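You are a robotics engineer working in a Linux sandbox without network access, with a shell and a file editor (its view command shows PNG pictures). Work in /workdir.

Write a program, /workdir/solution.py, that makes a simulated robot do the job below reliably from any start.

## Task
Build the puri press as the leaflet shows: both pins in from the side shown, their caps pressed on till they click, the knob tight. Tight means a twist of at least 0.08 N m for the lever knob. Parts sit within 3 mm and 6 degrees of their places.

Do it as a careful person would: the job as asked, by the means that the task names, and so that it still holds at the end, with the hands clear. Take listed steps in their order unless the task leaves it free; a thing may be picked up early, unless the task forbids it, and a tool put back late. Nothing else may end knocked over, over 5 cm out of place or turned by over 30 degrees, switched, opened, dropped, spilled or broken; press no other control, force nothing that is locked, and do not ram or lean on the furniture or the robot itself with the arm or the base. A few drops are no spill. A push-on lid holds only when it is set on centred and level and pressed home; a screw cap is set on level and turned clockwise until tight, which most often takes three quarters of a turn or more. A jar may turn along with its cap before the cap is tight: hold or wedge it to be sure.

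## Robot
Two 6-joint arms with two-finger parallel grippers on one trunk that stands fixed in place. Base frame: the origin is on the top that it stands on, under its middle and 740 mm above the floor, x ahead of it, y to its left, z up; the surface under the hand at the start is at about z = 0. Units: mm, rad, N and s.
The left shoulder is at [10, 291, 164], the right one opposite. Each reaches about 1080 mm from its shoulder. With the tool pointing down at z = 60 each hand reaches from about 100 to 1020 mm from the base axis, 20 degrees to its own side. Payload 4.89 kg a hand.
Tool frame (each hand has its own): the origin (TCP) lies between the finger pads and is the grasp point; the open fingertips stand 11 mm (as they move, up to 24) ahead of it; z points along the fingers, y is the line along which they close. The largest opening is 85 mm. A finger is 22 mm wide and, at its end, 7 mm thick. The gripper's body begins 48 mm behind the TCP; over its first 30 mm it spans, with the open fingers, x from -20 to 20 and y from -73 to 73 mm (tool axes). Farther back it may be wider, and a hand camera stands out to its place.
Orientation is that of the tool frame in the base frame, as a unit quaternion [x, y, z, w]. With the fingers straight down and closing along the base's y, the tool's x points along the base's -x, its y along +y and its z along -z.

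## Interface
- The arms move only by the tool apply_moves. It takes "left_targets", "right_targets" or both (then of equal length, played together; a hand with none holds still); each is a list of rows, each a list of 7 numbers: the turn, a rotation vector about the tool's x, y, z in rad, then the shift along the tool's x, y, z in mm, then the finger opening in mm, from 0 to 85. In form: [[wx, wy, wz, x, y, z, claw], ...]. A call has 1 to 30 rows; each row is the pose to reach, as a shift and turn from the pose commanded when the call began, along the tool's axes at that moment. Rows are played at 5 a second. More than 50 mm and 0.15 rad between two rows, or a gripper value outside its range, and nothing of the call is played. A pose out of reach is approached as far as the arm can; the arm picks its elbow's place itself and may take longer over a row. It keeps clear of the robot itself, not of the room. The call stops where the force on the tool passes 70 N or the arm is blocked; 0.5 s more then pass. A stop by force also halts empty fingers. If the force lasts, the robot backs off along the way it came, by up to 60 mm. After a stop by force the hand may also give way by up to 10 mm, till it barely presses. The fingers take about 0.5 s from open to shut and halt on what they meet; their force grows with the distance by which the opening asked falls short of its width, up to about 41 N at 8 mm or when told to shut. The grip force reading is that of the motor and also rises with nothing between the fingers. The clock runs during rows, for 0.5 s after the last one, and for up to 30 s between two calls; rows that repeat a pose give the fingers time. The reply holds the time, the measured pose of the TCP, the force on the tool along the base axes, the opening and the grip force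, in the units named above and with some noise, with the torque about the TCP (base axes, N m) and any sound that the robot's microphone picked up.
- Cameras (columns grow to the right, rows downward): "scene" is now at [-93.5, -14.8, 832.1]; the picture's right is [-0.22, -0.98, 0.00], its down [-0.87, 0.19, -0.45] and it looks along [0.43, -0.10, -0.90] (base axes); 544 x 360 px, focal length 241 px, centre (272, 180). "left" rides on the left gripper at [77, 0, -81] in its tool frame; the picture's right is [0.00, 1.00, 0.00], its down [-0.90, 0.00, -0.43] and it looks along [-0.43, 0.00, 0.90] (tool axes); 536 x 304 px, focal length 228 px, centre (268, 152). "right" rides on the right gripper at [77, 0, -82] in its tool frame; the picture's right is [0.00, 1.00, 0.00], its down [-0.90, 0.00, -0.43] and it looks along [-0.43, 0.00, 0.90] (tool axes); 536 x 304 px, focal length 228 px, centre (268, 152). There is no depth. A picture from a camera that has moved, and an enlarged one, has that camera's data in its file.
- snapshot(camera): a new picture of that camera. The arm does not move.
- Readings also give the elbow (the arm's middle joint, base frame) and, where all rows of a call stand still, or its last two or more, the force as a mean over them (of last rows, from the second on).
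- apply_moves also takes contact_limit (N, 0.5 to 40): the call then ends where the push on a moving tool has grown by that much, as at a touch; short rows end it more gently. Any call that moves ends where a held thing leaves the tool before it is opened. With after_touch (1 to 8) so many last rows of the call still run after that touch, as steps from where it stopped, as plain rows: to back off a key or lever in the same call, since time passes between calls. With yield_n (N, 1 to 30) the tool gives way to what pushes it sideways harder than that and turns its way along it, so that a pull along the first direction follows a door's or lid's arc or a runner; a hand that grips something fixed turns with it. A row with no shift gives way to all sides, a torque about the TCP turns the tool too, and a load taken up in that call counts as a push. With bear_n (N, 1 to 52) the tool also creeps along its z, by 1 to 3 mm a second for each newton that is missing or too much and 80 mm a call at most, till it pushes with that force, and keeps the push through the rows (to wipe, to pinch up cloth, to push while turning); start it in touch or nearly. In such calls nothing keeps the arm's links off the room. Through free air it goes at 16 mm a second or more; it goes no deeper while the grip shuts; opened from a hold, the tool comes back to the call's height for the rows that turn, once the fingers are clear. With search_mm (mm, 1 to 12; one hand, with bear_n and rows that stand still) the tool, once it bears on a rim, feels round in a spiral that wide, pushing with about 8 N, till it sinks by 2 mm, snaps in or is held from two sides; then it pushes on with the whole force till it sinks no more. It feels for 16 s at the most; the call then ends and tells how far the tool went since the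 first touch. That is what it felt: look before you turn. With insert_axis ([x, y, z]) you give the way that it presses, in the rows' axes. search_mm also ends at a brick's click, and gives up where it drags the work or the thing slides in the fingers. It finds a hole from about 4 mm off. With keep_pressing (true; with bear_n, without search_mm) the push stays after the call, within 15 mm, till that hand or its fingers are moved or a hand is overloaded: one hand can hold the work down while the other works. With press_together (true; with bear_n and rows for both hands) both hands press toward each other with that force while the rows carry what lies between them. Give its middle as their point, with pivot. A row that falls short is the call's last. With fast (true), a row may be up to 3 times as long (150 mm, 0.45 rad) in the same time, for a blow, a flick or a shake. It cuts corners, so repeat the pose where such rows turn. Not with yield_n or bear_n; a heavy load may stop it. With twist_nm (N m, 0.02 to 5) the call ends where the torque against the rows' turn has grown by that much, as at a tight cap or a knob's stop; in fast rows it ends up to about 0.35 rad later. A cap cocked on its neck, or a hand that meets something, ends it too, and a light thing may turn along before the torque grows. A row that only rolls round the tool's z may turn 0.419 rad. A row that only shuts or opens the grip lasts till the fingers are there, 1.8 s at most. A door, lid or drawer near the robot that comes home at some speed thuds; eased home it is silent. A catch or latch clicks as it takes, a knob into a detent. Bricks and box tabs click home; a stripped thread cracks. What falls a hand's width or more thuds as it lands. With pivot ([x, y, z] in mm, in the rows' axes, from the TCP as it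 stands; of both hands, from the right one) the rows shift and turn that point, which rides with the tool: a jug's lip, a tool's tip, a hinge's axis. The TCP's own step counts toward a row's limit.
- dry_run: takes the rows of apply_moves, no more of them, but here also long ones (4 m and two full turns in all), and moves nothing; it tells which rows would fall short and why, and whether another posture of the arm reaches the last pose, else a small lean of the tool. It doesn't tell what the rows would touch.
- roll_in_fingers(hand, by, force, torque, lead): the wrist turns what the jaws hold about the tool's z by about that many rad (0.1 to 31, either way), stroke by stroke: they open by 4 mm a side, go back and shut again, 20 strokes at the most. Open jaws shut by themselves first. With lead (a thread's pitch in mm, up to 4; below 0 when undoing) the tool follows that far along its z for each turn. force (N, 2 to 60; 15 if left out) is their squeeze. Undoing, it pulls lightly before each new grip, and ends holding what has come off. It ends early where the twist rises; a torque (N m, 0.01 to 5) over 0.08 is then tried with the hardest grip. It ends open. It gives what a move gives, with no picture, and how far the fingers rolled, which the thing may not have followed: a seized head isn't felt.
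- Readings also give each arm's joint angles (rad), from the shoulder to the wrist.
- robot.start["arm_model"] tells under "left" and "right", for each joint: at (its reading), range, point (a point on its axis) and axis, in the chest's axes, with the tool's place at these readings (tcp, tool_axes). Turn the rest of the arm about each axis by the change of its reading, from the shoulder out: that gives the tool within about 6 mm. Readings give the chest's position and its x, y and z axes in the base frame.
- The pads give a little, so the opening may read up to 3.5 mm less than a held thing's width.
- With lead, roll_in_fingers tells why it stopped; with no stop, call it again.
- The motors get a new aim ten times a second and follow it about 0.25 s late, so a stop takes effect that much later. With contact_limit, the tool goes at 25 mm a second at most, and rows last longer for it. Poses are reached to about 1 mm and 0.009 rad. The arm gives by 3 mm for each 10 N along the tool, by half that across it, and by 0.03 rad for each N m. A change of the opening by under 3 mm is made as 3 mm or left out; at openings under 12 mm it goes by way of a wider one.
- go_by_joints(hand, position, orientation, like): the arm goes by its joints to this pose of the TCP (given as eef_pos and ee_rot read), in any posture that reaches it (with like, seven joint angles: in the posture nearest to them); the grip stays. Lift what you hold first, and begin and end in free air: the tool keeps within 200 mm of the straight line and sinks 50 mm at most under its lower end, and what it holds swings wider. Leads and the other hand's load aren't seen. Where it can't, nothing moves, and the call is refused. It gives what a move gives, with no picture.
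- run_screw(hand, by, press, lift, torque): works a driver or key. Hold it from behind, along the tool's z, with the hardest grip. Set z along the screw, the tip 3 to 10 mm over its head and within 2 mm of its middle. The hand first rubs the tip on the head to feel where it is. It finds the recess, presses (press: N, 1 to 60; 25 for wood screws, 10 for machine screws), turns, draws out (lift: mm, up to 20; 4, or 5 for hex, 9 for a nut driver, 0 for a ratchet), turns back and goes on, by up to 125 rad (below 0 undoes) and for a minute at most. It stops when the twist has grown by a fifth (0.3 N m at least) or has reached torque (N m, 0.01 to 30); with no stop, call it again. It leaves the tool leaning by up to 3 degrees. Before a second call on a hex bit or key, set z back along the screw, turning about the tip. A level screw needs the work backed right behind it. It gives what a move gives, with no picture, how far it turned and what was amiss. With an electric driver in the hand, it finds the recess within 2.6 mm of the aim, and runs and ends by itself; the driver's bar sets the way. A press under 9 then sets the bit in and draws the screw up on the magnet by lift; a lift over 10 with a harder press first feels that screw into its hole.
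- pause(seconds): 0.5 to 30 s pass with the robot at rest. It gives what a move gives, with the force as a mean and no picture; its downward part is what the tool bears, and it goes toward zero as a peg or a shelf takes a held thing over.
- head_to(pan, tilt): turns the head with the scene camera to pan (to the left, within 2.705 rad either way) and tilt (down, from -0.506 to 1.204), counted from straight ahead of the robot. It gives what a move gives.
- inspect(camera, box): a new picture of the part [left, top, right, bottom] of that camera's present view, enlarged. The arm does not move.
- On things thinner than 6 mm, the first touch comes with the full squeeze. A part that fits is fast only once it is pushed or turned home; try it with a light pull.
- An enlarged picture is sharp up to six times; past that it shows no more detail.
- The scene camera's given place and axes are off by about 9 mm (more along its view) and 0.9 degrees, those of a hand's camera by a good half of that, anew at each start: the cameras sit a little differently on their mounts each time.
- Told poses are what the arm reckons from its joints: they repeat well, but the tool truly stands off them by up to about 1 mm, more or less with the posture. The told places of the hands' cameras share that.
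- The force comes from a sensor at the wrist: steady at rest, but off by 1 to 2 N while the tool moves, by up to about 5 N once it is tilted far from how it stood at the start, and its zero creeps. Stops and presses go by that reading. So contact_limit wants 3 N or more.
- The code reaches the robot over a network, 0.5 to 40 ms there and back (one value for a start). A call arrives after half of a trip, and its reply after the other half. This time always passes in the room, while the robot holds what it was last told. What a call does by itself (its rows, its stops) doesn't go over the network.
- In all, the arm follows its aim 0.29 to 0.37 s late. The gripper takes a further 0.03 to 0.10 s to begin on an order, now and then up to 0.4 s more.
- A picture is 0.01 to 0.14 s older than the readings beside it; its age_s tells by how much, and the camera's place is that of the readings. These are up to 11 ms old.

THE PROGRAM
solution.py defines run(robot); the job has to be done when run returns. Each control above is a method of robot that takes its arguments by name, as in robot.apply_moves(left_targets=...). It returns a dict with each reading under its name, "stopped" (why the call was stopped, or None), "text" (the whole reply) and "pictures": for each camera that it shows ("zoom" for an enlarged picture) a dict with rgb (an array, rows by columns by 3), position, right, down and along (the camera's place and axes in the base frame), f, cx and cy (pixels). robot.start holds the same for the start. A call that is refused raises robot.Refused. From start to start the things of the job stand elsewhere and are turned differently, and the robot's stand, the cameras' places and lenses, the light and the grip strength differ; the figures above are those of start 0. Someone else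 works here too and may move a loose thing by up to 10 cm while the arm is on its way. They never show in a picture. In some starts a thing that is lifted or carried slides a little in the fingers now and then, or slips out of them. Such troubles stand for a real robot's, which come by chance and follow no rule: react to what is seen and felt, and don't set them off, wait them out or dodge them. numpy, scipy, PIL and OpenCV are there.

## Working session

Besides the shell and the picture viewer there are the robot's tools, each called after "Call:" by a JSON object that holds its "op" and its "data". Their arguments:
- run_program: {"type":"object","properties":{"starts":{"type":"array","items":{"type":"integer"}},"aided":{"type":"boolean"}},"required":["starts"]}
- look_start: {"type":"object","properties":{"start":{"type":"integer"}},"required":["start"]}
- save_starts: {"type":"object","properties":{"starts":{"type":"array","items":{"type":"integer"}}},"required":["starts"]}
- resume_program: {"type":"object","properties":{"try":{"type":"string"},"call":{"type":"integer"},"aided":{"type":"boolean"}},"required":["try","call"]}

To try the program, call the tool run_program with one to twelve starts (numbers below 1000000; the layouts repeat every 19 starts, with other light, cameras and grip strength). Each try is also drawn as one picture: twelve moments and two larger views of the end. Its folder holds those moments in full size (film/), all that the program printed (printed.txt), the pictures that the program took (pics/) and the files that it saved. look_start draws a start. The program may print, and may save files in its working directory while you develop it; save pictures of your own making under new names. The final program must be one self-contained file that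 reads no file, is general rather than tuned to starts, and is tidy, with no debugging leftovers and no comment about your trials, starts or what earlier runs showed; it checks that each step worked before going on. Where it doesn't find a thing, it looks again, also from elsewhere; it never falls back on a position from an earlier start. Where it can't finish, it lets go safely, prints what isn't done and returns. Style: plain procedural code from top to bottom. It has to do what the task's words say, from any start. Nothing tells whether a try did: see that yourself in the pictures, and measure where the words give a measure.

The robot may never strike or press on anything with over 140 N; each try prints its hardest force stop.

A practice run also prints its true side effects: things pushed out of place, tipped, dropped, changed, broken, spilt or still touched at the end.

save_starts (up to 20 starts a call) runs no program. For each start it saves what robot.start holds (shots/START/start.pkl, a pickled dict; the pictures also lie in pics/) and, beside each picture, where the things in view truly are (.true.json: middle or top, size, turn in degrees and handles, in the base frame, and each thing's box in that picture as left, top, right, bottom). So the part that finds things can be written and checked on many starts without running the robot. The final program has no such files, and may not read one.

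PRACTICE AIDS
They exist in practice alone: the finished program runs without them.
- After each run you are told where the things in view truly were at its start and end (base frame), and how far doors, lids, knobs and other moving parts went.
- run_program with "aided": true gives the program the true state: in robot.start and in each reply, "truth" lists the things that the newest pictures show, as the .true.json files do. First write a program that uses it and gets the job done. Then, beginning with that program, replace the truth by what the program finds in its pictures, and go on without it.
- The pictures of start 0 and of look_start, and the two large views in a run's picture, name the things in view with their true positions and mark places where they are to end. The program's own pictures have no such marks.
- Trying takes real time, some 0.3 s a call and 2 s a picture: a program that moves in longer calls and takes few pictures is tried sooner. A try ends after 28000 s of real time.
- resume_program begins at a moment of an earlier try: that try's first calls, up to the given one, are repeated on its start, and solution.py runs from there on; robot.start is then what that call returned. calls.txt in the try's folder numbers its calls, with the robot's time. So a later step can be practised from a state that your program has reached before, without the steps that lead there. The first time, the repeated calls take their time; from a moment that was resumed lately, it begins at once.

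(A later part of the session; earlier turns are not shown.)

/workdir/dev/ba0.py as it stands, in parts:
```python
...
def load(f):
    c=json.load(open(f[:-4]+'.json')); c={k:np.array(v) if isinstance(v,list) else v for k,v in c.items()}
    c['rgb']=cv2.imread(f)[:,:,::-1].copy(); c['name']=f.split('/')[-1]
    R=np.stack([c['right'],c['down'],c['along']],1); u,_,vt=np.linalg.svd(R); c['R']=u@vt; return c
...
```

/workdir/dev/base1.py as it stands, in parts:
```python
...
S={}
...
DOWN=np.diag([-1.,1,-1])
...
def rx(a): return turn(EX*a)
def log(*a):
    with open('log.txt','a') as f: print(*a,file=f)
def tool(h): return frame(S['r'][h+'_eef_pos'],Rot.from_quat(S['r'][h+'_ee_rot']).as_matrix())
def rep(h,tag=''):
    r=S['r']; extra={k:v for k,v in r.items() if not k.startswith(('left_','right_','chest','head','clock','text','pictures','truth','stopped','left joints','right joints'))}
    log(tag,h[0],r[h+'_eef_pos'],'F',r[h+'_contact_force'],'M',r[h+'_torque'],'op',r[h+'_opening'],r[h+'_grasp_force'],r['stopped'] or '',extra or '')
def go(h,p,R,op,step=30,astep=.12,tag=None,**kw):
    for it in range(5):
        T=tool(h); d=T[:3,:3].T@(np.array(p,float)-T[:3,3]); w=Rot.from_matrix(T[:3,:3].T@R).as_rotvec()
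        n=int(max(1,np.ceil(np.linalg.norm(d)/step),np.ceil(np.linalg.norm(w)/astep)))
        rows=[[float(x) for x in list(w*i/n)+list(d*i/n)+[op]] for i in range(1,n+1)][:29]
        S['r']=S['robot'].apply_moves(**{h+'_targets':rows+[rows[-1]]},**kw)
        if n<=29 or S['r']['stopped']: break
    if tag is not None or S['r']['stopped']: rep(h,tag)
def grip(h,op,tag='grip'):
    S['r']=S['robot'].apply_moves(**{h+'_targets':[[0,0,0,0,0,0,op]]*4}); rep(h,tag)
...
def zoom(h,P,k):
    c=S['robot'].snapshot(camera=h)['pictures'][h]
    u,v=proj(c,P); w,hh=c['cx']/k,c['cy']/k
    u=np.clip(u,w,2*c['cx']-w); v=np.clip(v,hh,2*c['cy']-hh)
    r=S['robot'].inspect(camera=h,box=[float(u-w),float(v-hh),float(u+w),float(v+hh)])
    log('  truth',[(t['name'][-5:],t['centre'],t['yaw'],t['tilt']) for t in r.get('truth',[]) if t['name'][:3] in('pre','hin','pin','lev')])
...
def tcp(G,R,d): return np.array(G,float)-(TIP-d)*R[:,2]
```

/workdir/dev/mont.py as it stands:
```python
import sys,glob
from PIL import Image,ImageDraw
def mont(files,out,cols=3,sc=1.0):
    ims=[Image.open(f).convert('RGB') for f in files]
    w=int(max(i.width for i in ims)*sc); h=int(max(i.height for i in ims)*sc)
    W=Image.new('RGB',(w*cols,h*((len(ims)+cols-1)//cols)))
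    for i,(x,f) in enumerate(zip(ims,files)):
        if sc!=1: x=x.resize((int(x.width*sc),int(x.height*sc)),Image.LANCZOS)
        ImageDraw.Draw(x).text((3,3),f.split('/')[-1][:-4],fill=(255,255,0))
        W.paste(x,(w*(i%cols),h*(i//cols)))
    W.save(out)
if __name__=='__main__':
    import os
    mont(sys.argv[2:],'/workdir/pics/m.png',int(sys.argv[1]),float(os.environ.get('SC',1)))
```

View /workdir/pics/m.png

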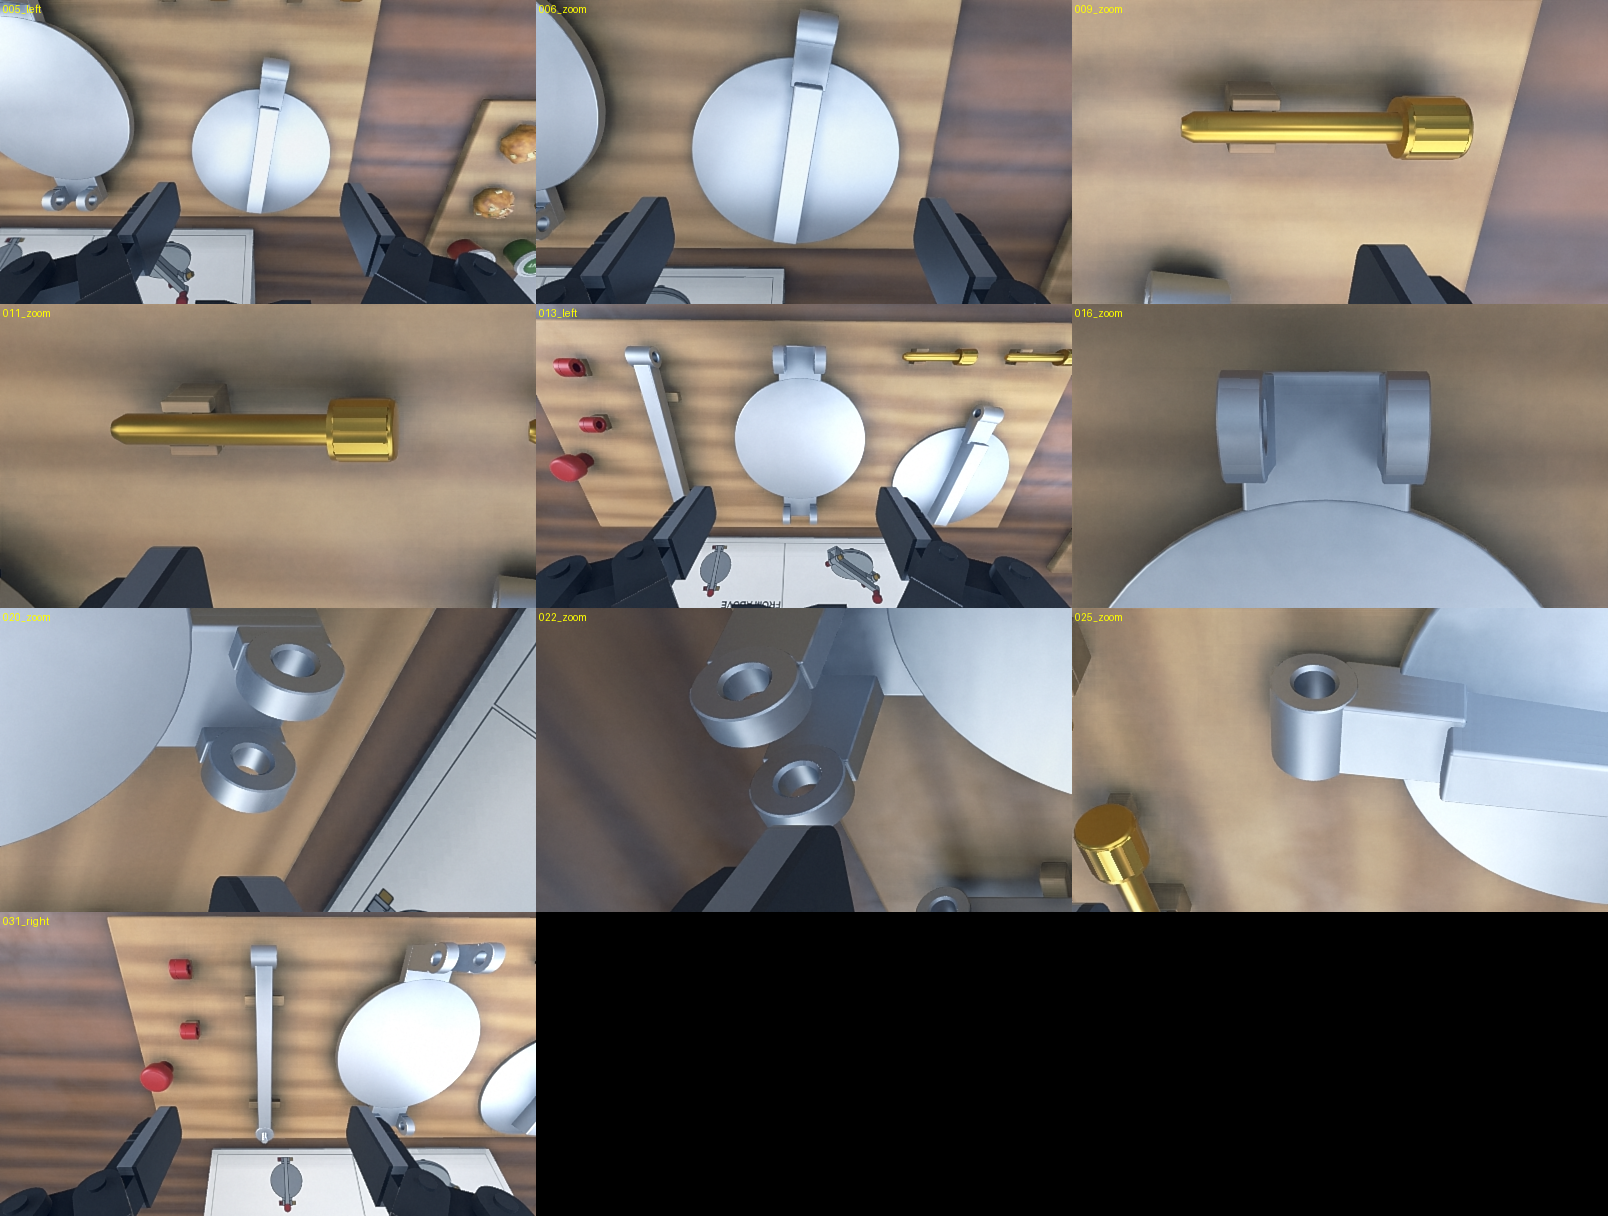

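```bash
cd /workdir; python3 - <<'E'
import json,glob,pickle
for s in range(19):
    th={}
    for f in glob.glob(f'shots/{s}/pics/*.true.json'):
        for t in json.load(open(f))['things']:
            th[(t['name'],tuple(t['centre']))]=t
    st=pickle.load(open(f'shots/{s}/start.pkl','rb'))
    out=[]
    for (n,c),t in sorted(th.items()):
        k={'press plate':'PL','press lever':'LV','hinge pin':'pin','lever knob':'KN','puri press leaflet':'LF','press base':'B','pin cap':'cap'}.get(n)
        if k: out.append(f"{k}({c[0]:.0f},{c[1]:.0f},{c[2]:.0f}"+(f" y{t['yaw']:.0f}" if k in('PL','LV','LF','B') else '')+(f" t{t['tilt']}" if t['tilt'] and k not in('pin','cap') else '')+")")
    print(s,' '.join(out),'L',[round(x) for x in st['left_eef_pos']],'R',[round(x) for x in st['right_eef_pos']])
st=pickle.load(open('shots/0/start.pkl','rb')); print(st.keys()); print(json.dumps(st['arm_model'])[:2500])
E
cat runs/008_start12/calls.txt | head -80
```

```text
0 pin(237,89,26) pin(237,193,26) KN(361,-325,28) B(332,-50,45 y-90) LV(343,-205,33 y-90) PL(375,150,25 y82) LF(599,-74,133 y-90) L [555, 83, 356] R [549, -367, 365]
1 pin(187,139,26) pin(187,243,26) KN(409,-251,28) B(282,0,45 y-90) LV(293,-155,33 y-90) PL(319,195,25 y-90) LF(558,-2,133 y-89) L [559, 246, 304] R [519, -214, 297]
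2 pin(137,189,26) KN(347,-211,28) cap(149,-183,28) LV(200,-143,25 y-87) PL(269,245,25 y-90) LF(510,134,133 y-90) L [484, 368, 268] R [531, -179, 341]
3 pin(237,39,26) pin(237,143,26) KN(327,-220,28) LV(292,-384,25 y-86) PL(369,95,25 y-90) LF(603,-168,133 y-87) L [638, 154, 273] R [613, -402, 364]
4 pin(187,139,26) pin(187,243,26) KN(386,-202,28) B(282,0,45 y-90) LV(293,-155,33 y-90) PL(330,231,25 y16) LF(557,-13,133 y-87) L [507, 239, 325] R [540, -153, 270]
5 pin(237,89,26) pin(237,193,26) KN(450,-224,28) B(332,-50,45 y-90) LV(300,-193,32 y103 t3) PL(365,180,25 y75) LF(600,-44,133 y-93) L [546, 127, 336] R [552, -323, 286]
6 pin(137,89,26) pin(137,193,26) KN(262,-330,28) B(232,-50,45 y-90) LV(243,-205,33 y-90) PL(250,145,25 y-8) LF(513,-59,133 y-90) L [553, 96, 280] R [509, -438, 298]
7 pin(187,139,26) pin(187,243,26) KN(303,-277,28) B(282,0,45 y-90) LV(280,-149,33 y-89) PL(319,195,25 y-90) LF(557,-46,133 y-90) L [535, 170, 266] R [614, -320, 290]
8 pin(237,139,26) pin(237,243,26) KN(537,-268,16 t180) B(332,0,45 y-90) LV(362,-161,33 y-105) PL(374,200,25 y17) LF(608,-5,133 y-91) L [550, 259, 276] R [601, -298, 349]
9 pin(187,139,26) pin(187,243,26) KN(305,-221,28) LV(293,-155,33 y-90) PL(319,195,25 y-90) LF(546,29,133 y-88) L [613, 226, 341] R [613, -207, 321]
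10 pin(137,139,26) pin(137,243,26) KN(308,-266,28) B(232,0,45 y-90) LV(243,-155,33 y-90) PL(269,195,25 y-90) LF(496,44,133 y-90) L [533, 176, 308] R [501, -253, 311]
11 pin(137,189,26) KN(329,-161,28) B(232,50,45 y-90) LV(243,-105,33 y-90) PL(269,245,25 y-90) LF(493,119,133 y-91) L [432, 357, 322] R [544, -136, 282]
12 pin(237,189,26) pin(237,293,26) KN(407,-232,28) B(332,50,45 y-90) LV(343,-105,33 y-90) PL(369,245,25 y-90) LF(606,90,133 y-91) L [669, 358, 266] R [540, -152, 330]
13 pin(137,189,26) KN(374,-237,28) B(232,50,45 y-90) LV(243,-105,33 y-90) PL(269,245,25 y-90) LF(519,-7,133 y-89) L [462, 318, 282] R [545, -132, 260]
14 pin(237,189,26) pin(237,293,26) KN(354,-226,28) cap(249,-183,28) cap(309,-183,28) B(332,50,45 y-90) LV(343,-105,33 y-90) PL(377,269,25 y-84) LF(590,101,133 y-89) L [485, 282, 352] R [539, -157, 320]
15 pin(137,139,26) pin(137,243,26) KN(356,-245,28) cap(149,-233,28) cap(209,-233,28) B(232,0,45 y-90) LV(195,-150,33 y112 t3) PL(269,195,25 y-90) LF(515,-28,133 y-90) L [505, 245, 267] R [542, -274, 308]
16 pin(237,89,26) pin(237,193,26) KN(467,-314,28) B(332,-50,45 y-90) LV(313,-197,34 y89 t1) PL(369,145,25 y-90) LF(599,-16,133 y-89) L [537, 161, 303] R [581, -314, 312]
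17 pin(237,139,26) pin(237,243,26) KN(341,-275,28) LV(343,-155,33 y-90) PL(369,195,25 y-90) LF(610,-2,133 y-92) L [625, 308, 350] R [531, -300, 352]
18 pin(187,139,26) pin(187,243,26) KN(288,-288,28) B(282,0,45 y-90) LV(293,-155,33 y-90) PL(319,195,25 y-90) LF(554,42,133 y-86) L [614, 274, 277] R [484, -284, 287]
dict_keys(['stopped', 'text', 'clock', 'left_eef_pos', 'left_ee_rot', 'left_contact_force', 'left_torque', 'left_opening', 'left_grasp_force', 'left_joint angles', 'left_elbow', 'right_eef_pos', 'right_ee_rot', 'right_contact_force', 'right_torque', 'right_opening', 'right_grasp_force', 'right_joint angles', 'right_elbow', 'chest position', 'chest axes', 'head pan, tilt', 'pictures', 'arm_model'])
{"left": {"at": [0.3728, 0.21921, 0.0, 1.30202, 1.5214, 1.57027, 0.37245], "range": [[-2.96706, 2.96706], [-1.65806, 1.95477], [0.0, 0.0], [0.03491, 2.86234], [-1.15192, 4.76475], [-2.96706, 2.96706], [-3.05433, 3.05433]], "point": [[60.0, 420.0, 0.0], [9.7, 291.5, 0.0], [9.7, 291.5, 0.0], [143.5, 379.8, 414.9], [508.1, 237.2, 434.3], [461.9, 119.0, 434.3], [555.0, 82.5, 334.3]], "axis": [[0.0, 0.0, -1.0], [0.3642, 0.9313, 0.0], [0.0, 0.0, 0.0], [0.3642, 0.9313, 0.0], [-0.3642, -0.9313, 0.0], [0.9313, -0.3642, 0.0003], [0.0, 0.0006, 1.0]], "slides": [false, false, false, false, false, false, false], "tcp": [555.0, 82.4, 192.3], "tool_axes": [[-1.0, 0.0004, 0.0], [0.0004, 1.0, -0.0006], [0.0, -0.0006, -1.0]]}, "right": {"at": [-0.1672, -0.04433, 0.0, 1.56888, 1.52612, 1.57394, -0.16808], "range": [[-2.96706, 2.96706], [-1.65806, 1.95477], [0.0, 0.0], [0.03491, 2.86234], [-1.15192, 4.76475], [-2.96706, 2.96706], [-3.05433, 3.05433]], "point": [[60.0, -420.0, 0.0], [83.0, -283.9, 0.0], [83.0, -283.9, 0.0], [42.6, -410.0, 424.6], [428.7, -475.1, 442.8], [449.8, -349.9, 442.8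], [548.5, -366.9, 343.0]], "axis": [[0.0, 0.0, 1.0], [0.1664, 0.9861, 0.0], [0.0, 0.0, 0.0], [0.1664, 0.9861, 0.0], [-0.1664, -0.9861, 0.0], [-0.986, 0.1664, -0.0017], [0.0012, -0.0033, -1.0]], "slides": [false, false, false, false, false, false, false], "tcp": [548.7, -367.4, 200.9], "tool_axes": [[-1.0, -0.0009, -0.0012], [-0.0009, 1.0, -0.0033], [0.0012, -0.0033, -1.0]]}}
1 1.7 s apply_moves
2 4.8 s apply_moves
3 6.1 s apply_moves
4 8.6 s apply_moves
5 10.7 s apply_moves
6 16.1 s apply_moves
7 17.8 s apply_moves
8 20.1 s apply_moves
9 23.0 s apply_moves
10 24.7 s apply_moves
11 28.4 s apply_moves
12 28.4 s snapshot
13 28.4 s inspect
14 28.4 s snapshot
15 28.5 s inspect
16 32.3 s apply_moves
17 32.3 s snapshot
18 32.3 s inspect
19 34.0 s apply_moves
20 35.7 s apply_moves
21 35.7 s snapshot
22 35.8 s inspect
23 39.5 s apply_moves
24 41.0 s apply_moves
25 43.2 s apply_moves
26 45.0 s apply_moves
27 47.2 s apply_moves
28 49.5 s apply_moves
29 51.6 s apply_moves
30 51.7 s snapshot
31 51.7 s inspect
32 51.7 s snapshot
33 51.7 s inspect
34 53.8 s apply_moves
35 55.5 s apply_moves
36 57.2 s apply_moves
37 59.7 s apply_moves
38 61.6 s apply_moves
39 63.5 s apply_moves
40 64.9 s apply_moves
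41 64.9 s snapshot
42 64.9 s inspect
43 66.6 s apply_moves
44 67.9 s apply_moves
45 69.8 s apply_moves
46 71.1 s apply_moves
47 71.2 s snapshot
48 71.2 s inspect
49 74.2 s apply_moves
50 75.9 s apply_moves
51 77.4 s apply_moves
52 78.9 s apply_moves
53 81.2 s apply_moves
54 82.9 s apply_moves
55 85.4 s apply_moves
56 87.9 s apply_moves
57 90.4 s apply_moves
58 90.4 s snapshot
59 90.4 s inspect
60 90.4 s snapshot
61 90.5 s inspect
62 91.6 s apply_moves
63 92.7 s apply_moves
64 93.8 s apply_moves
65 94.9 s apply_moves
66 96.0 s apply_moves
67 97.1 s apply_moves
68 98.2 s apply_moves
69 99.3 s apply_moves
70 100.4 s apply_moves
71 101.5 s apply_moves
72 102.6 s apply_moves
73 103.7 s apply_moves
74 104.8 s apply_moves
75 105.9 s apply_moves
76 107.0 s apply_moves
77 108.1 s apply_moves
78 109.2 s apply_moves
79 109.2 s snapshot
80 109.2 s inspect
```

```bash
cd /workdir; ls runs/008_start12 runs/008_start12/film; cat runs/008_start12/solution.py 2>/dev/null | tail -60; cat runs/008_start12/log.txt | cut -c1-220 | tail -60
```

```text
runs/008_start12:
calls.txt
film
film.png
log.txt
pics
printed.txt
solution.py

runs/008_start12/film:
00_36s.png
01_54s.png
02_65s.png
03_83s.png
04_96s.png
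05_114s.png
06_127s.png
07_156s.png
08_176s.png
09_209s.png
10_233s.png
11_248s.png
def grip(h,op,tag='grip'):
    S['r']=S['robot'].apply_moves(**{h+'_targets':[[0,0,0,0,0,0,op]]*4}); rep(h,tag)
def proj(c,P):
    d=np.array(P)-c['position']; z=d@c['along']
    return np.stack([c['cx']+c['f']*(d@c['right'])/z,c['cy']+c['f']*(d@c['down'])/z],-1)
def zoom(h,P,k):
    c=S['robot'].snapshot(camera=h)['pictures'][h]
    u,v=proj(c,P); w,hh=c['cx']/k,c['cy']/k
    u=np.clip(u,w,2*c['cx']-w); v=np.clip(v,hh,2*c['cy']-hh)
    r=S['robot'].inspect(camera=h,box=[float(u-w),float(v-hh),float(u+w),float(v+hh)])
    log('  truth',[(t['name'][-5:],t['centre'],t['yaw'],t['tilt']) for t in r.get('truth',[]) if t['name'][:3] in('pre','hin','pin','lev')])
L=rz(-np.pi/2)@DOWN; RR=rz(np.pi/2)@DOWN
TIP=24.
def tcp(G,R,d): return np.array(G,float)-(TIP-d)*R[:,2]
def run(robot):
    S['r']=robot.start; S['robot']=robot; b=np.array([333,50,12.]); S['r']=robot.pause(seconds=.5)
    for i in range(14):
        d=tool('left')[:3,:3].T@-EY
        S['r']=robot.apply_moves(left_targets=[[0,0,0]+list(map(float,d))+[0]]*2); rep('left',f'push {i}'); rep('right','      ')
        if 'click' in S['r']['text']: log(S['r']['text'].split('\n')[-1]); break
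    for h,s in (('left',1),('right',-1)):
        T=tool(h); go(h,T[:3,3]+[0,s*(8 if s>0 else 0),0],T[:3,:3],0,tag='relax')
    grip('right',34)
    for h,s in (('left',1),('right',-1)):
        T=tool(h); go(h,T[:3,3]+[0,s*20,90],T[:3,:3],34 if s<0 else 0)
    zoom('scene',b+[93,0,31],6)
    go('left',[300,220,170],L,85)
    h='right'; lv=np.array([239,-105,28.])
    go(h,tcp(lv+[105,0,110],DOWN,0),DOWN,36); go(h,tcp(lv+[105,0,0],DOWN,5),DOWN,36,step=15,contact_limit=6,tag='at lever'); grip(h,0)
    go(h,tcp(lv+[105,0,80],DOWN,5),DOWN,0,step=12,tag='lifted'); P=b+[12,0,54]
    go(h,tcp(P+[0,0,40],DOWN,5),DOWN,0,step=20); go(h,tcp(P+[0,0,26],DOWN,5),DOWN,0,step=10,tag='over'); zoom('left',b+[-93,0,60],4); zoom('right',b+[-93,0,60],3)
    go(h,tcp(P+[0,0,-3],DOWN,5),DOWN,0,step=2,contact_limit=5,tag='down'); grip(h,30); go(h,tcp(P+[0,0,80],DOWN,5),DOWN,30); zoom('left',b+[-93,0,60],4)
    R=rx(.2)@RR; go(h,[240,-60,150],R,85)
    h='left'; R=rx(.45)@RR; G=np.array([237,293+19+11,26.])
    go(h,[300,200,160],DOWN,32); go(h,tcp(G+[0,-30,90],R,6),R,32); go(h,tcp(G+[0,0,30],R,6),R,32); zoom(h,G,2); go(h,tcp(G,R,6),R,32,step=5,contact_limit=6,tag='at pin'); grip(h,0)
    go(h,tcp(G+[0,-30,80],R,6),R,0,step=12,tag='lifted')
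    H=b+[-93,21.4+11,54]
    go('right',[240,-120,150],rx(.3)@RR,85)
    go(h,tcp(H+[0,62,40],R,6),R,0);go(h,tcp(H+[0,62,0],R,6),R,0,step=10,tag='pre'); zoom('left',H,2); zoom('right',H-[0,5,0],4)
    for y in (50,44,36,20,10):
        go(h,tcp(H+[0,y,0],R,6),R,0,step=2,contact_limit=5,tag=f'ins {y}')
    grip(h,30); go(h,tcp(H+[0,10,60],R,6),R,30)
    R=rx(-.4)@L; E=b+[-93,21.4+16,54]
    go(h,tcp(E+[0,35,60],R,6),DOWN,0); go(h,tcp(E+[0,35,50],R,6),R,0); go(h,tcp(E+[0,35,0],R,6),R,0)
    go(h,tcp(E+[0,5,0],R,6),R,0,step=2,contact_limit=4,tag='back')
    h='right'; R=rx(.2)@RR; G=np.array([249,-175-13,28.])
    go(h,tcp(G+[0,0,90],R,5),R,34); go(h,tcp(G+[0,0,30],R,5),R,34); go(h,tcp(G,R,5),R,34,step=5,contact_limit=6,tag='at cap'); grip(h,0)
    go(h,tcp(G+[0,0,90],R,5),R,0,step=12,tag='lifted')
    C=b+[-93,-21.4-13,54]
    go(h,tcp(C+[0,-20,50],R,5),R,0); go(h,tcp(C+[0,-20,0],R,5),R,0,step=10,tag='pre')
    go(h,tcp(C,R,5),R,0,step=2,contact_limit=4,tag='on')
    for i in range(14):
        S['r']=robot.apply_moves(left_targets=[[0,0,0]+list(map(float,tool('left')[:3,:3].T@-EY*1.5))+[0]]*2,right_targets=[[0,0,0]+list(map(float,tool('right')[:3,:3].T@EY*1.5))+[0]]*2); rep('left',f'push {i}'); rep('right','      ')
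        if 'click' in S['r']['text']: break
    for h,s in (('left',1),('right',-1)):
        T=tool(h); go(h,T[:3,3]+[0,s*(8 if s>0 else 0),0],T[:3,:3],0,tag='relax')
    grip('right',34)
    for h,s in (('left',1),('right',-1)):
        T=tool(h); go(h,T[:3,3]+[0,s*20,90],T[:3,:3],34 if s<0 else 0)
    zoom('scene',b+[0,0,31],3)
at lever r [343.9, -105.2, 47.3] F [0.0, -0.5, 0.2] M [0.06, -0.01, 0.02] op 36.8 0.0  
grip r [343.9, -105.2, 47.3] F [-0.5, -0.4, 0.0] M [0.03, -0.08, 0.0] op 16.0 26.9  
lifted r [344.2, -104.8, 120.1] F [0.3, 0.2, 0.0] M [-0.03, 0.06, -0.02] op 0.0 22.0 stopped in row 7 (right hand): the held thing left the tool; the commanded pose is now the measured one 
over r [345.7, 49.3, 111.0] F [0.3, 0.0, 0.3] M [-0.02, 0.04, 0.0] op 0.0 21.8  
  truth [('plate', [346.0, 51.0, 45.0], -88.0, 0), ('lever', [343.0, -105.0, 33.0], -90.0, 0), ('e pin', [236.0, 293.0, 26.0], -1.0, 90), (' knob', [407.0, -232.0, 28.0], 98.0, 0), ('n cap', [427.0, 23.0, 42.0], 1.0, 90)
  truth [('plate', [346.0, 51.0, 45.0], -88.0, 0), ('lever', [343.0, -105.0, 33.0], -90.0, 0), ('e pin', [236.0, 293.0, 26.0], -1.0, 90), ('e pin', [426.0, 58.0, 42.0], -4.0, 90), (' knob', [407.0, -232.0, 28.0], 98.0, 0
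down r [344.2, 50.7, 82.2] F [0.4, 0.3, 0.3] M [-0.03, 0.06, 0.01] op 0.0 21.9  
grip r [344.2, 50.7, 82.2] F [0.4, 0.1, 0.5] M [-0.02, 0.06, 0.0] op 30.0 0.1  
  truth [('plate', [346.0, 51.0, 45.0], -88.0, 0), ('lever', [343.0, -105.0, 33.0], -90.0, 0), ('e pin', [236.0, 293.0, 26.0], -1.0, 90), ('e pin', [426.0, 58.0, 42.0], -6.0, 90), (' knob', [407.0, -232.0, 28.0], 98.0, 0
  truth [('plate', [346.0, 51.0, 45.0], -88.0, 0), ('lever', [343.0, -105.0, 33.0], -90.0, 0), ('e pin', [236.0, 293.0, 26.0], -1.0, 90), ('e pin', [426.0, 58.0, 42.0], -6.0, 90), (' knob', [407.0, -232.0, 28.0], 98.0, 0
at pin l [237.4, 314.7, 42.0] F [0.6, 0.3, -0.1] M [-0.04, 0.12, 0.07] op 31.6 0.0  
grip l [237.4, 314.7, 41.9] F [0.6, 0.6, 0.0] M [-0.07, 0.1, 0.08] op 15.6 27.0  
lifted l [236.5, 285.4, 122.2] F [1.3, 1.1, -1.0] M [-0.1, 0.16, 0.1] op 15.6 26.8  
pre l [240.4, 136.7, 82.0] F [0.7, 0.6, 0.1] M [-0.11, 0.12, 0.09] op 15.6 26.7  
  truth [('plate', [346.0, 51.0, 45.0], -88.0, 0), ('lever', [343.0, -105.0, 33.0], -90.0, 0), ('e pin', [240.0, 114.0, 66.0], -2.0, 90), ('e pin', [426.0, 58.0, 42.0], -6.0, 90), (' knob', [407.0, -232.0, 28.0], 98.0, 0
  truth [('plate', [346.0, 51.0, 45.0], -88.0, 0), ('lever', [343.0, -105.0, 33.0], -90.0, 0), ('e pin', [240.0, 114.0, 66.0], -2.0, 90), (' knob', [407.0, -232.0, 28.0], 98.0, 0), ('n cap', [249.0, -183.0, 28.0], 0.0, 9
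ins 50 l [240.3, 124.6, 82.4] F [0.2, 1.0, -0.9] M [-0.1, 0.08, 0.07] op 15.6 26.6  
ins 44 l [239.8, 117.9, 81.8] F [0.3, 1.7, -0.5] M [-0.2, 0.07, 0.06] op 15.2 26.3  
ins 36 l [240.2, 111.2, 82.1] F [0.2, 1.0, -0.7] M [-0.14, 0.11, 0.07] op 15.2 26.7  
ins 20 l [239.8, 93.9, 82.1] F [-0.2, 1.4, -0.9] M [-0.15, 0.03, 0.02] op 15.2 26.6  
ins 10 l [240.3, 85.2, 82.4] F [-0.4, 2.2, -1.5] M [-0.05, 0.12, 0.12] op 15.2 26.9  
grip l [240.3, 85.2, 82.4] F [0.7, 1.4, -0.2] M [-0.17, 0.12, 0.08] op 30.4 0.1  
back l [240.3, 104.9, 82.0] F [1.6, -1.0, -0.2] M [0.13, 0.23, -0.1] op 0.0 20.1 stopped in row 15 (left hand): the force on the tool changed by as much as was asked; the commanded pose now lies on the row's line, as far
at cap r [249.4, -191.6, 46.5] F [-0.7, -0.6, 0.2] M [0.07, -0.09, -0.01] op 34.5 0.1  
grip r [249.4, -191.6, 46.6] F [-0.5, -0.7, 0.2] M [0.1, -0.06, 0.01] op 17.9 26.6  
lifted r [248.5, -191.9, 136.5] F [-0.2, 0.0, -0.8] M [0.02, -0.02, -0.01] op 17.6 27.1  
pre r [239.6, -8.8, 84.1] F [-0.6, -0.7, -0.1] M [0.09, -0.07, -0.01] op 17.6 26.4  
on r [240.2, 7.4, 84.6] F [-0.6, -1.0, -0.7] M [0.04, -0.06, 0.0] op 17.6 26.9 stopped in row 11 (right hand): the force on the tool changed by as much as was asked; the commanded pose now lies on the row's line, as far 
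push 0 l [240.4, 104.6, 82.2] F [2.1, 3.3, 0.1] M [0.23, 0.28, -0.12] op 0.0 17.1  
       r [240.1, 7.3, 84.5] F [-0.9, -4.7, -0.6] M [0.03, -0.06, 0.01] op 17.6 26.6  
push 1 l [240.5, 104.2, 82.2] F [1.1, 10.8, 0.6] M [0.36, 0.27, -0.12] op 0.0 17.4  
       r [240.7, 7.6, 84.3] F [-1.5, -12.0, 0.3] M [-0.08, -0.07, 0.02] op 17.6 27.0  
push 2 l [240.7, 103.3, 82.6] F [1.2, 13.5, 0.6] M [0.39, 0.24, -0.12] op 0.0 17.4  {'heard': 'snap'}
       r [240.1, 7.8, 83.8] F [-2.3, -14.5, 0.5] M [-0.17, -0.1, 0.04] op 17.6 26.6  {'heard': 'snap'}
push 3 l [240.5, 102.9, 82.5] F [2.2, 15.7, 0.1] M [0.37, 0.27, -0.12] op 0.0 17.0  
       r [240.3, 8.7, 84.2] F [-2.1, -16.3, -0.1] M [-0.22, -0.04, 0.06] op 17.6 26.9  
push 4 l [240.5, 102.6, 82.5] F [2.9, 22.5, 1.4] M [0.5, 0.24, -0.1] op 0.0 17.3  
       r [240.3, 9.6, 83.6] F [-1.9, -19.8, 0.7] M [-0.29, -0.01, 0.1] op 17.6 26.9  
push 5 l [240.5, 102.5, 82.5] F [2.3, 27.4, 4.3] M [0.51, 0.26, -0.1] op 0.0 17.3  
       r [240.3, 9.7, 83.6] F [-0.8, -25.1, 0.7] M [-0.44, -0.04, 0.22] op 17.6 26.9  
push 6 l [240.4, 102.3, 82.5] F [1.7, 30.9, 5.0] M [0.59, 0.24, -0.09] op 0.0 16.9  
       r [240.3, 9.7, 83.7] F [-0.1, -28.6, 1.2] M [-0.43, 0.0, 0.23] op 17.6 26.4  
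push 7 l [240.4, 102.1, 82.7] F [2.7, 38.1, 3.1] M [0.72, 0.26, -0.09] op 0.0 17.0  
       r [240.4, 9.9, 83.7] F [0.3, -34.9, 2.5] M [-0.59, 0.03, 0.26] op 17.6 26.7  
push 8 l [240.2, 102.0, 82.8] F [2.7, 42.0, 3.3] M [0.83, 0.23, -0.07] op 0.0 17.2  
       r [240.4, 10.0, 83.8] F [0.3, -38.8, 3.0] M [-0.65, 0.01, 0.29] op 17.6 26.8  
push 9 l [240.1, 101.9, 82.8] F [2.7, 45.9, 3.5] M [0.89, 0.19, -0.06] op 0.0 17.0  
       r [240.3, 10.3, 84.0] F [0.6, -45.8, 3.9] M [-0.81, 0.02, 0.35] op 17.6 27.1  
push 10 l [240.1, 101.8, 82.9] F [2.6, 53.1, 4.4] M [1.02, 0.24, -0.07] op 0.0 17.6  
       r [240.2, 10.4, 84.0] F [0.9, -49.3, 4.1] M [-0.91, 0.0, 0.38] op 17.6 26.6  
push 11 l [240.1, 101.7, 82.9] F [2.5, 56.8, 4.7] M [1.05, 0.29, -0.08] op 0.0 16.6  
       r [240.2, 10.5, 84.0] F [1.2, -52.7, 4.9] M [-0.96, -0.03, 0.4] op 17.6 26.4  
push 12 l [240.3, 101.5, 83.0] F [2.1, 63.2, 5.2] M [1.18, 0.23, -0.08] op 0.0 16.6  
       r [239.8, 10.7, 84.0] F [-2.2, -58.8, 6.2] M [-1.16, 0.1, 0.56] op 17.6 26.8  
push 13 l [240.4, 101.3, 82.9] F [1.4, 67.2, 5.8] M [1.25, 0.3, -0.1] op 0.0 16.5  
       r [239.7, 10.7, 84.0] F [-0.4, -63.0, 7.0] M [-1.14, 0.12, 0.56] op 17.6 26.5  
relax l [240.8, 103.6, 82.5] F [3.2, 46.5, 4.7] M [0.84, 0.19, -0.05] op 0.0 16.8  
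relax r [238.6, 12.6, 83.8] F [-5.2, -54.7, 6.6] M [-1.08, 0.08, 0.3] op 17.6 26.9  
grip r [239.9, 15.1, 81.8] F [0.1, -46.2, -1.9] M [-0.82, -0.08, 0.67] op 34.8 0.8  
  truth [('plate', [341.0, 36.0, 45.0], -96.0, 0), ('lever', [343.0, -105.0, 33.0], -90.0, 0), ('e pin', [236.0, 55.0, 65.0], -8.0, 90), ('e pin', [421.0, 40.0, 43.0], -146.0, 88), ('n cap', [232.0, 22.0, 65.0], -8.0, 90
```

```bash
cd /workdir; ls runs/003_start0/pics/*.png | xargs -n1 basename | tr '\n' ' '; python3 dev/mont.py 3 $(for k in 027 034 036 038 043 045 047 049 051 052 054 019; do ls runs/003_start0/pics/${k}_*.png 2>/dev/null; done)
```

```text
000_left.png 000_right.png 000_scene.png 005_left.png 006_zoom.png 008_left.png 009_zoom.png 010_left.png 011_zoom.png 013_left.png 014_zoom.png 015_left.png 016_zoom.png 019_left.png 020_zoom.png 021_left.png 022_zoom.png 024_left.png 025_zoom.png 026_left.png 027_zoom.png 031_right.png 032_zoom.png 033_right.png 034_zoom.png 036_right.png 037_zoom.png 038_right.png 039_zoom.png 040_right.png 041_zoom.png 044_right.png 045_zoom.png 046_right.png 047_zoom.png 048_right.png 049_zoom.png 051_right.png 052_zoom.png 053_right.png 054_zoom.png 
```

View /workdir/pics/m.png

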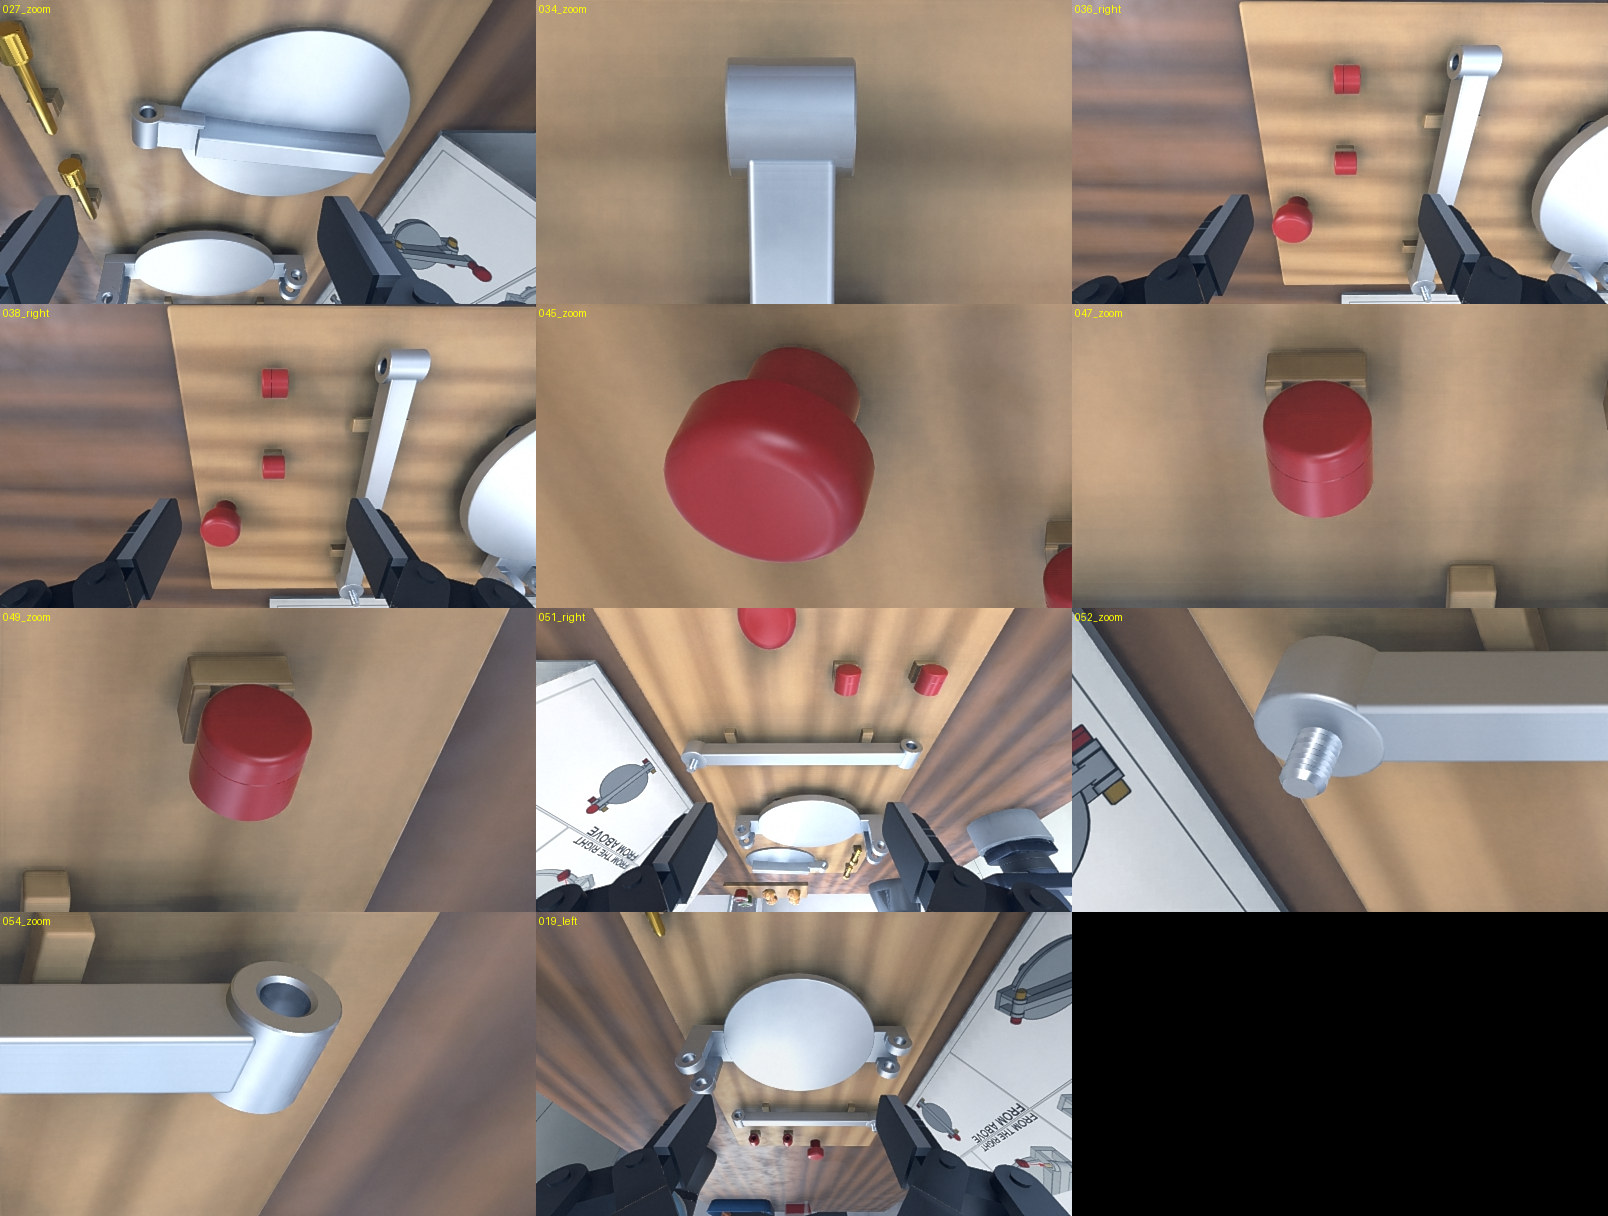

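```bash
cd /workdir; cat > dev/probe_knob.py <<'E'
def run(robot):
    S['r']=robot.start; S['robot']=robot; b=np.array([332,50,12.])
    for h,s in (('left',1),('right',-1)):
        T=tool(h); go(h,[T[0,3],T[1,3],380],DOWN,85); go(h,[380,s*380,330],DOWN,85)
    h='left'; pl=np.array([355,245,12.])
    go(h,tcp(pl+[15,0,120],DOWN,0),DOWN,40); go(h,tcp(pl+[15,0,9],DOWN,0),DOWN,40,step=15,contact_limit=6,tag='at plate'); grip(h,0)
    go(h,tcp(pl+[15,0,100],DOWN,0),DOWN,0,step=15,tag='lift'); P=b+[15,0,20]
    go(h,tcp(P+[0,0,80],DOWN,0),DOWN,0,step=20); go(h,tcp(P+[0,0,39],DOWN,0),DOWN,0,step=10,tag='over')
    go(h,tcp(P+[0,0,5],DOWN,0),DOWN,0,step=3,contact_limit=5,tag='down'); grip(h,32); go(h,tcp(P+[0,0,120],DOWN,0),DOWN,32)
    go('left',[300,220,170],L,85)
    h='right'; lv=np.array([239,-105,28.])
    go(h,tcp(lv+[105,0,110],DOWN,0),DOWN,36); go(h,tcp(lv+[105,0,0],DOWN,5),DOWN,36,step=15,contact_limit=6,tag='at lever'); grip(h,0)
    go(h,tcp(lv+[105,0,80],DOWN,5),DOWN,0,step=12,tag='lifted'); P=b+[12,0,54]
    go(h,tcp(P+[0,0,40],DOWN,5),DOWN,0,step=20); go(h,tcp(P+[0,0,26],DOWN,5),DOWN,0,step=10,tag='over'); zoom('left',b+[-93,0,60],4); zoom('right',b+[-93,0,60],3)
    go(h,tcp(P+[0,0,-3],DOWN,5),DOWN,0,step=2,contact_limit=4,tag='down'); grip(h,30); go(h,tcp(P+[0,0,80],DOWN,5),DOWN,30); zoom('left',b+[-93,0,60],4)
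    go(h,[330,-230,150],DOWN,85)
    h='left'; R=rx(-.1)@L; G=np.array([237,189+19+13,26.])
    go(h,tcp(G+[0,0,90],R,6),R,32); go(h,tcp(G,R,6),R,32,step=10,contact_limit=6,tag='at pin'); grip(h,0)
    go(h,tcp(G+[0,0,80],R,6),R,0,step=12,tag='lifted')
    H=b+[-93,21.4+13,54]
    go(h,tcp(H+[0,62,40],R,6),R,0);go(h,tcp(H+[0,62,0],R,6),R,0,step=10,tag='pre'); zoom('left',H,2)
    go(h,tcp(H+[0,0,0],R,6),R,0,step=3,contact_limit=5,tag='ins')
    grip(h,30); go(h,tcp(H+[0,10,60],R,6),R,30); go(h,[400,220,170],L,85)
    h='right'; K=np.array([407,-232,12+24.])
    go(h,tcp(K+[0,0,90],DOWN,6),DOWN,55); zoom(h,K,2); go(h,tcp(K,DOWN,6),DOWN,55,step=10,contact_limit=6,tag='at knob'); grip(h,0)
    go(h,tcp(K+[0,0,110],DOWN,6),DOWN,0,step=15,tag='lifted'); P=b+[112.4,0,74+24]
    go(h,tcp(P+[0,0,20],DOWN,6),DOWN,0,step=20);go(h,tcp(P+[0,0,6],DOWN,6),DOWN,0,step=10,tag='over'); zoom('left',P-[0,0,24],4); zoom(h,P-[0,0,24],3)
    go(h,tcp(P+[0,0,-12],DOWN,6),DOWN,0,step=1,contact_limit=3,tag='down'); zoom('left',P-[0,0,24],4)
    for i in range(5):
        S['r']=robot.roll_in_fingers(hand=h,by=12,force=15,torque=0.15,lead=1.25); rep(h,'roll'); log(S['r']['text'][-400:]); zoom('left',P-[0,0,24],4)
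        if 'twist' in S['r']['text']: break
    T=tool(h); go(h,T[:3,3]+[0,0,60],T[:3,:3],50,tag='up'); zoom('left',P-[0,0,24],4)
E
cat dev/base1.py dev/probe_knob.py > solution.py
```

```text
(no output)
```

Call:
{"op": "run_program", "data": {"starts": [31], "aided": true}}

```text
start 31: the program ran to its end; ended at 270 s after 72 calls; force stops 0; side effects: none; picture: runs/010_start31/film.png
truly, at the start (base frame, mm): press plate middle [369.0, 245.0, 25.0], turned -90.0 degrees; press lever middle [343.0, -105.0, 33.0], turned -90.0 degrees; hinge pin middle [237.0, 293.0, 26.0], turned -85.0 degrees; hinge pin middle [237.0, 189.0, 26.0], turned -85.0 degrees; lever knob middle [407.0, -232.0, 28.0], turned 98.0 degrees; pin cap middle [249.0, -183.0, 28.0], turned 0.0 degrees; pin cap middle [309.0, -183.0, 28.0], turned 0.0 degrees; puri press leaflet middle [606.0, 90.0, 133.0], turned -91.0 degrees; red chutney pot middle [528.0, 521.0, 26.0], turned -90.0 degrees; egg pakoda middle [444.0, 521.0, 25.0], turned -60.0 degrees; egg pakoda middle [368.0, 521.0, 25.0], turned 160.0 degrees; platter middle [450.0, 560.0, 6.0], turned -90.0 degrees; green chutney pot middle [528.0, 599.0, 26.0], turned -90.0 degrees; egg pakoda middle [444.0, 599.0, 25.0], turned -130.0 degrees; press base middle [332.0, 50.0, 45.0], turned -90.0 degrees; small bamboo board middle [340.0, 50.0, 13.0], turned -90.0 degrees
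truly, at the end (base frame, mm): press plate middle [345.0, 51.0, 45.0], turned -91.0 degrees; press lever middle [342.0, 50.0, 71.0], turned -91.0 degrees; hinge pin middle [236.0, 293.0, 26.0], turned -1.0 degrees; hinge pin middle [238.0, 56.0, 65.0], turned -1.0 degrees; lever knob middle [443.0, 48.0, 90.0], turned 98.0 degrees; pin cap middle [249.0, -183.0, 28.0], turned 1.0 degrees; pin cap middle [309.0, -183.0, 28.0], turned 1.0 degrees; puri press leaflet middle [606.0, 90.0, 133.0], turned -91.0 degrees; press base middle [331.0, 51.0, 45.0], turned -91.0 degrees; small bamboo board middle [340.0, 50.0, 13.0], turned -90.0 degrees; egg pakoda middle [368.0, 521.0, 25.0], turned 160.0 degrees; egg pakoda middle [444.0, 521.0, 25.0], turned -60.0 degrees; red chutney pot middle [528.0, 521.0, 26.0], turned -90.0 degrees; platter middle [450.0, 560.0, 6.0], turned -90.0 degrees; egg pakoda middle [444.0, 599.0, 25.0], turned -130.0 degrees; egg pakoda middle [368.0, 599.0, 25.0], turned 90.0 degrees
```

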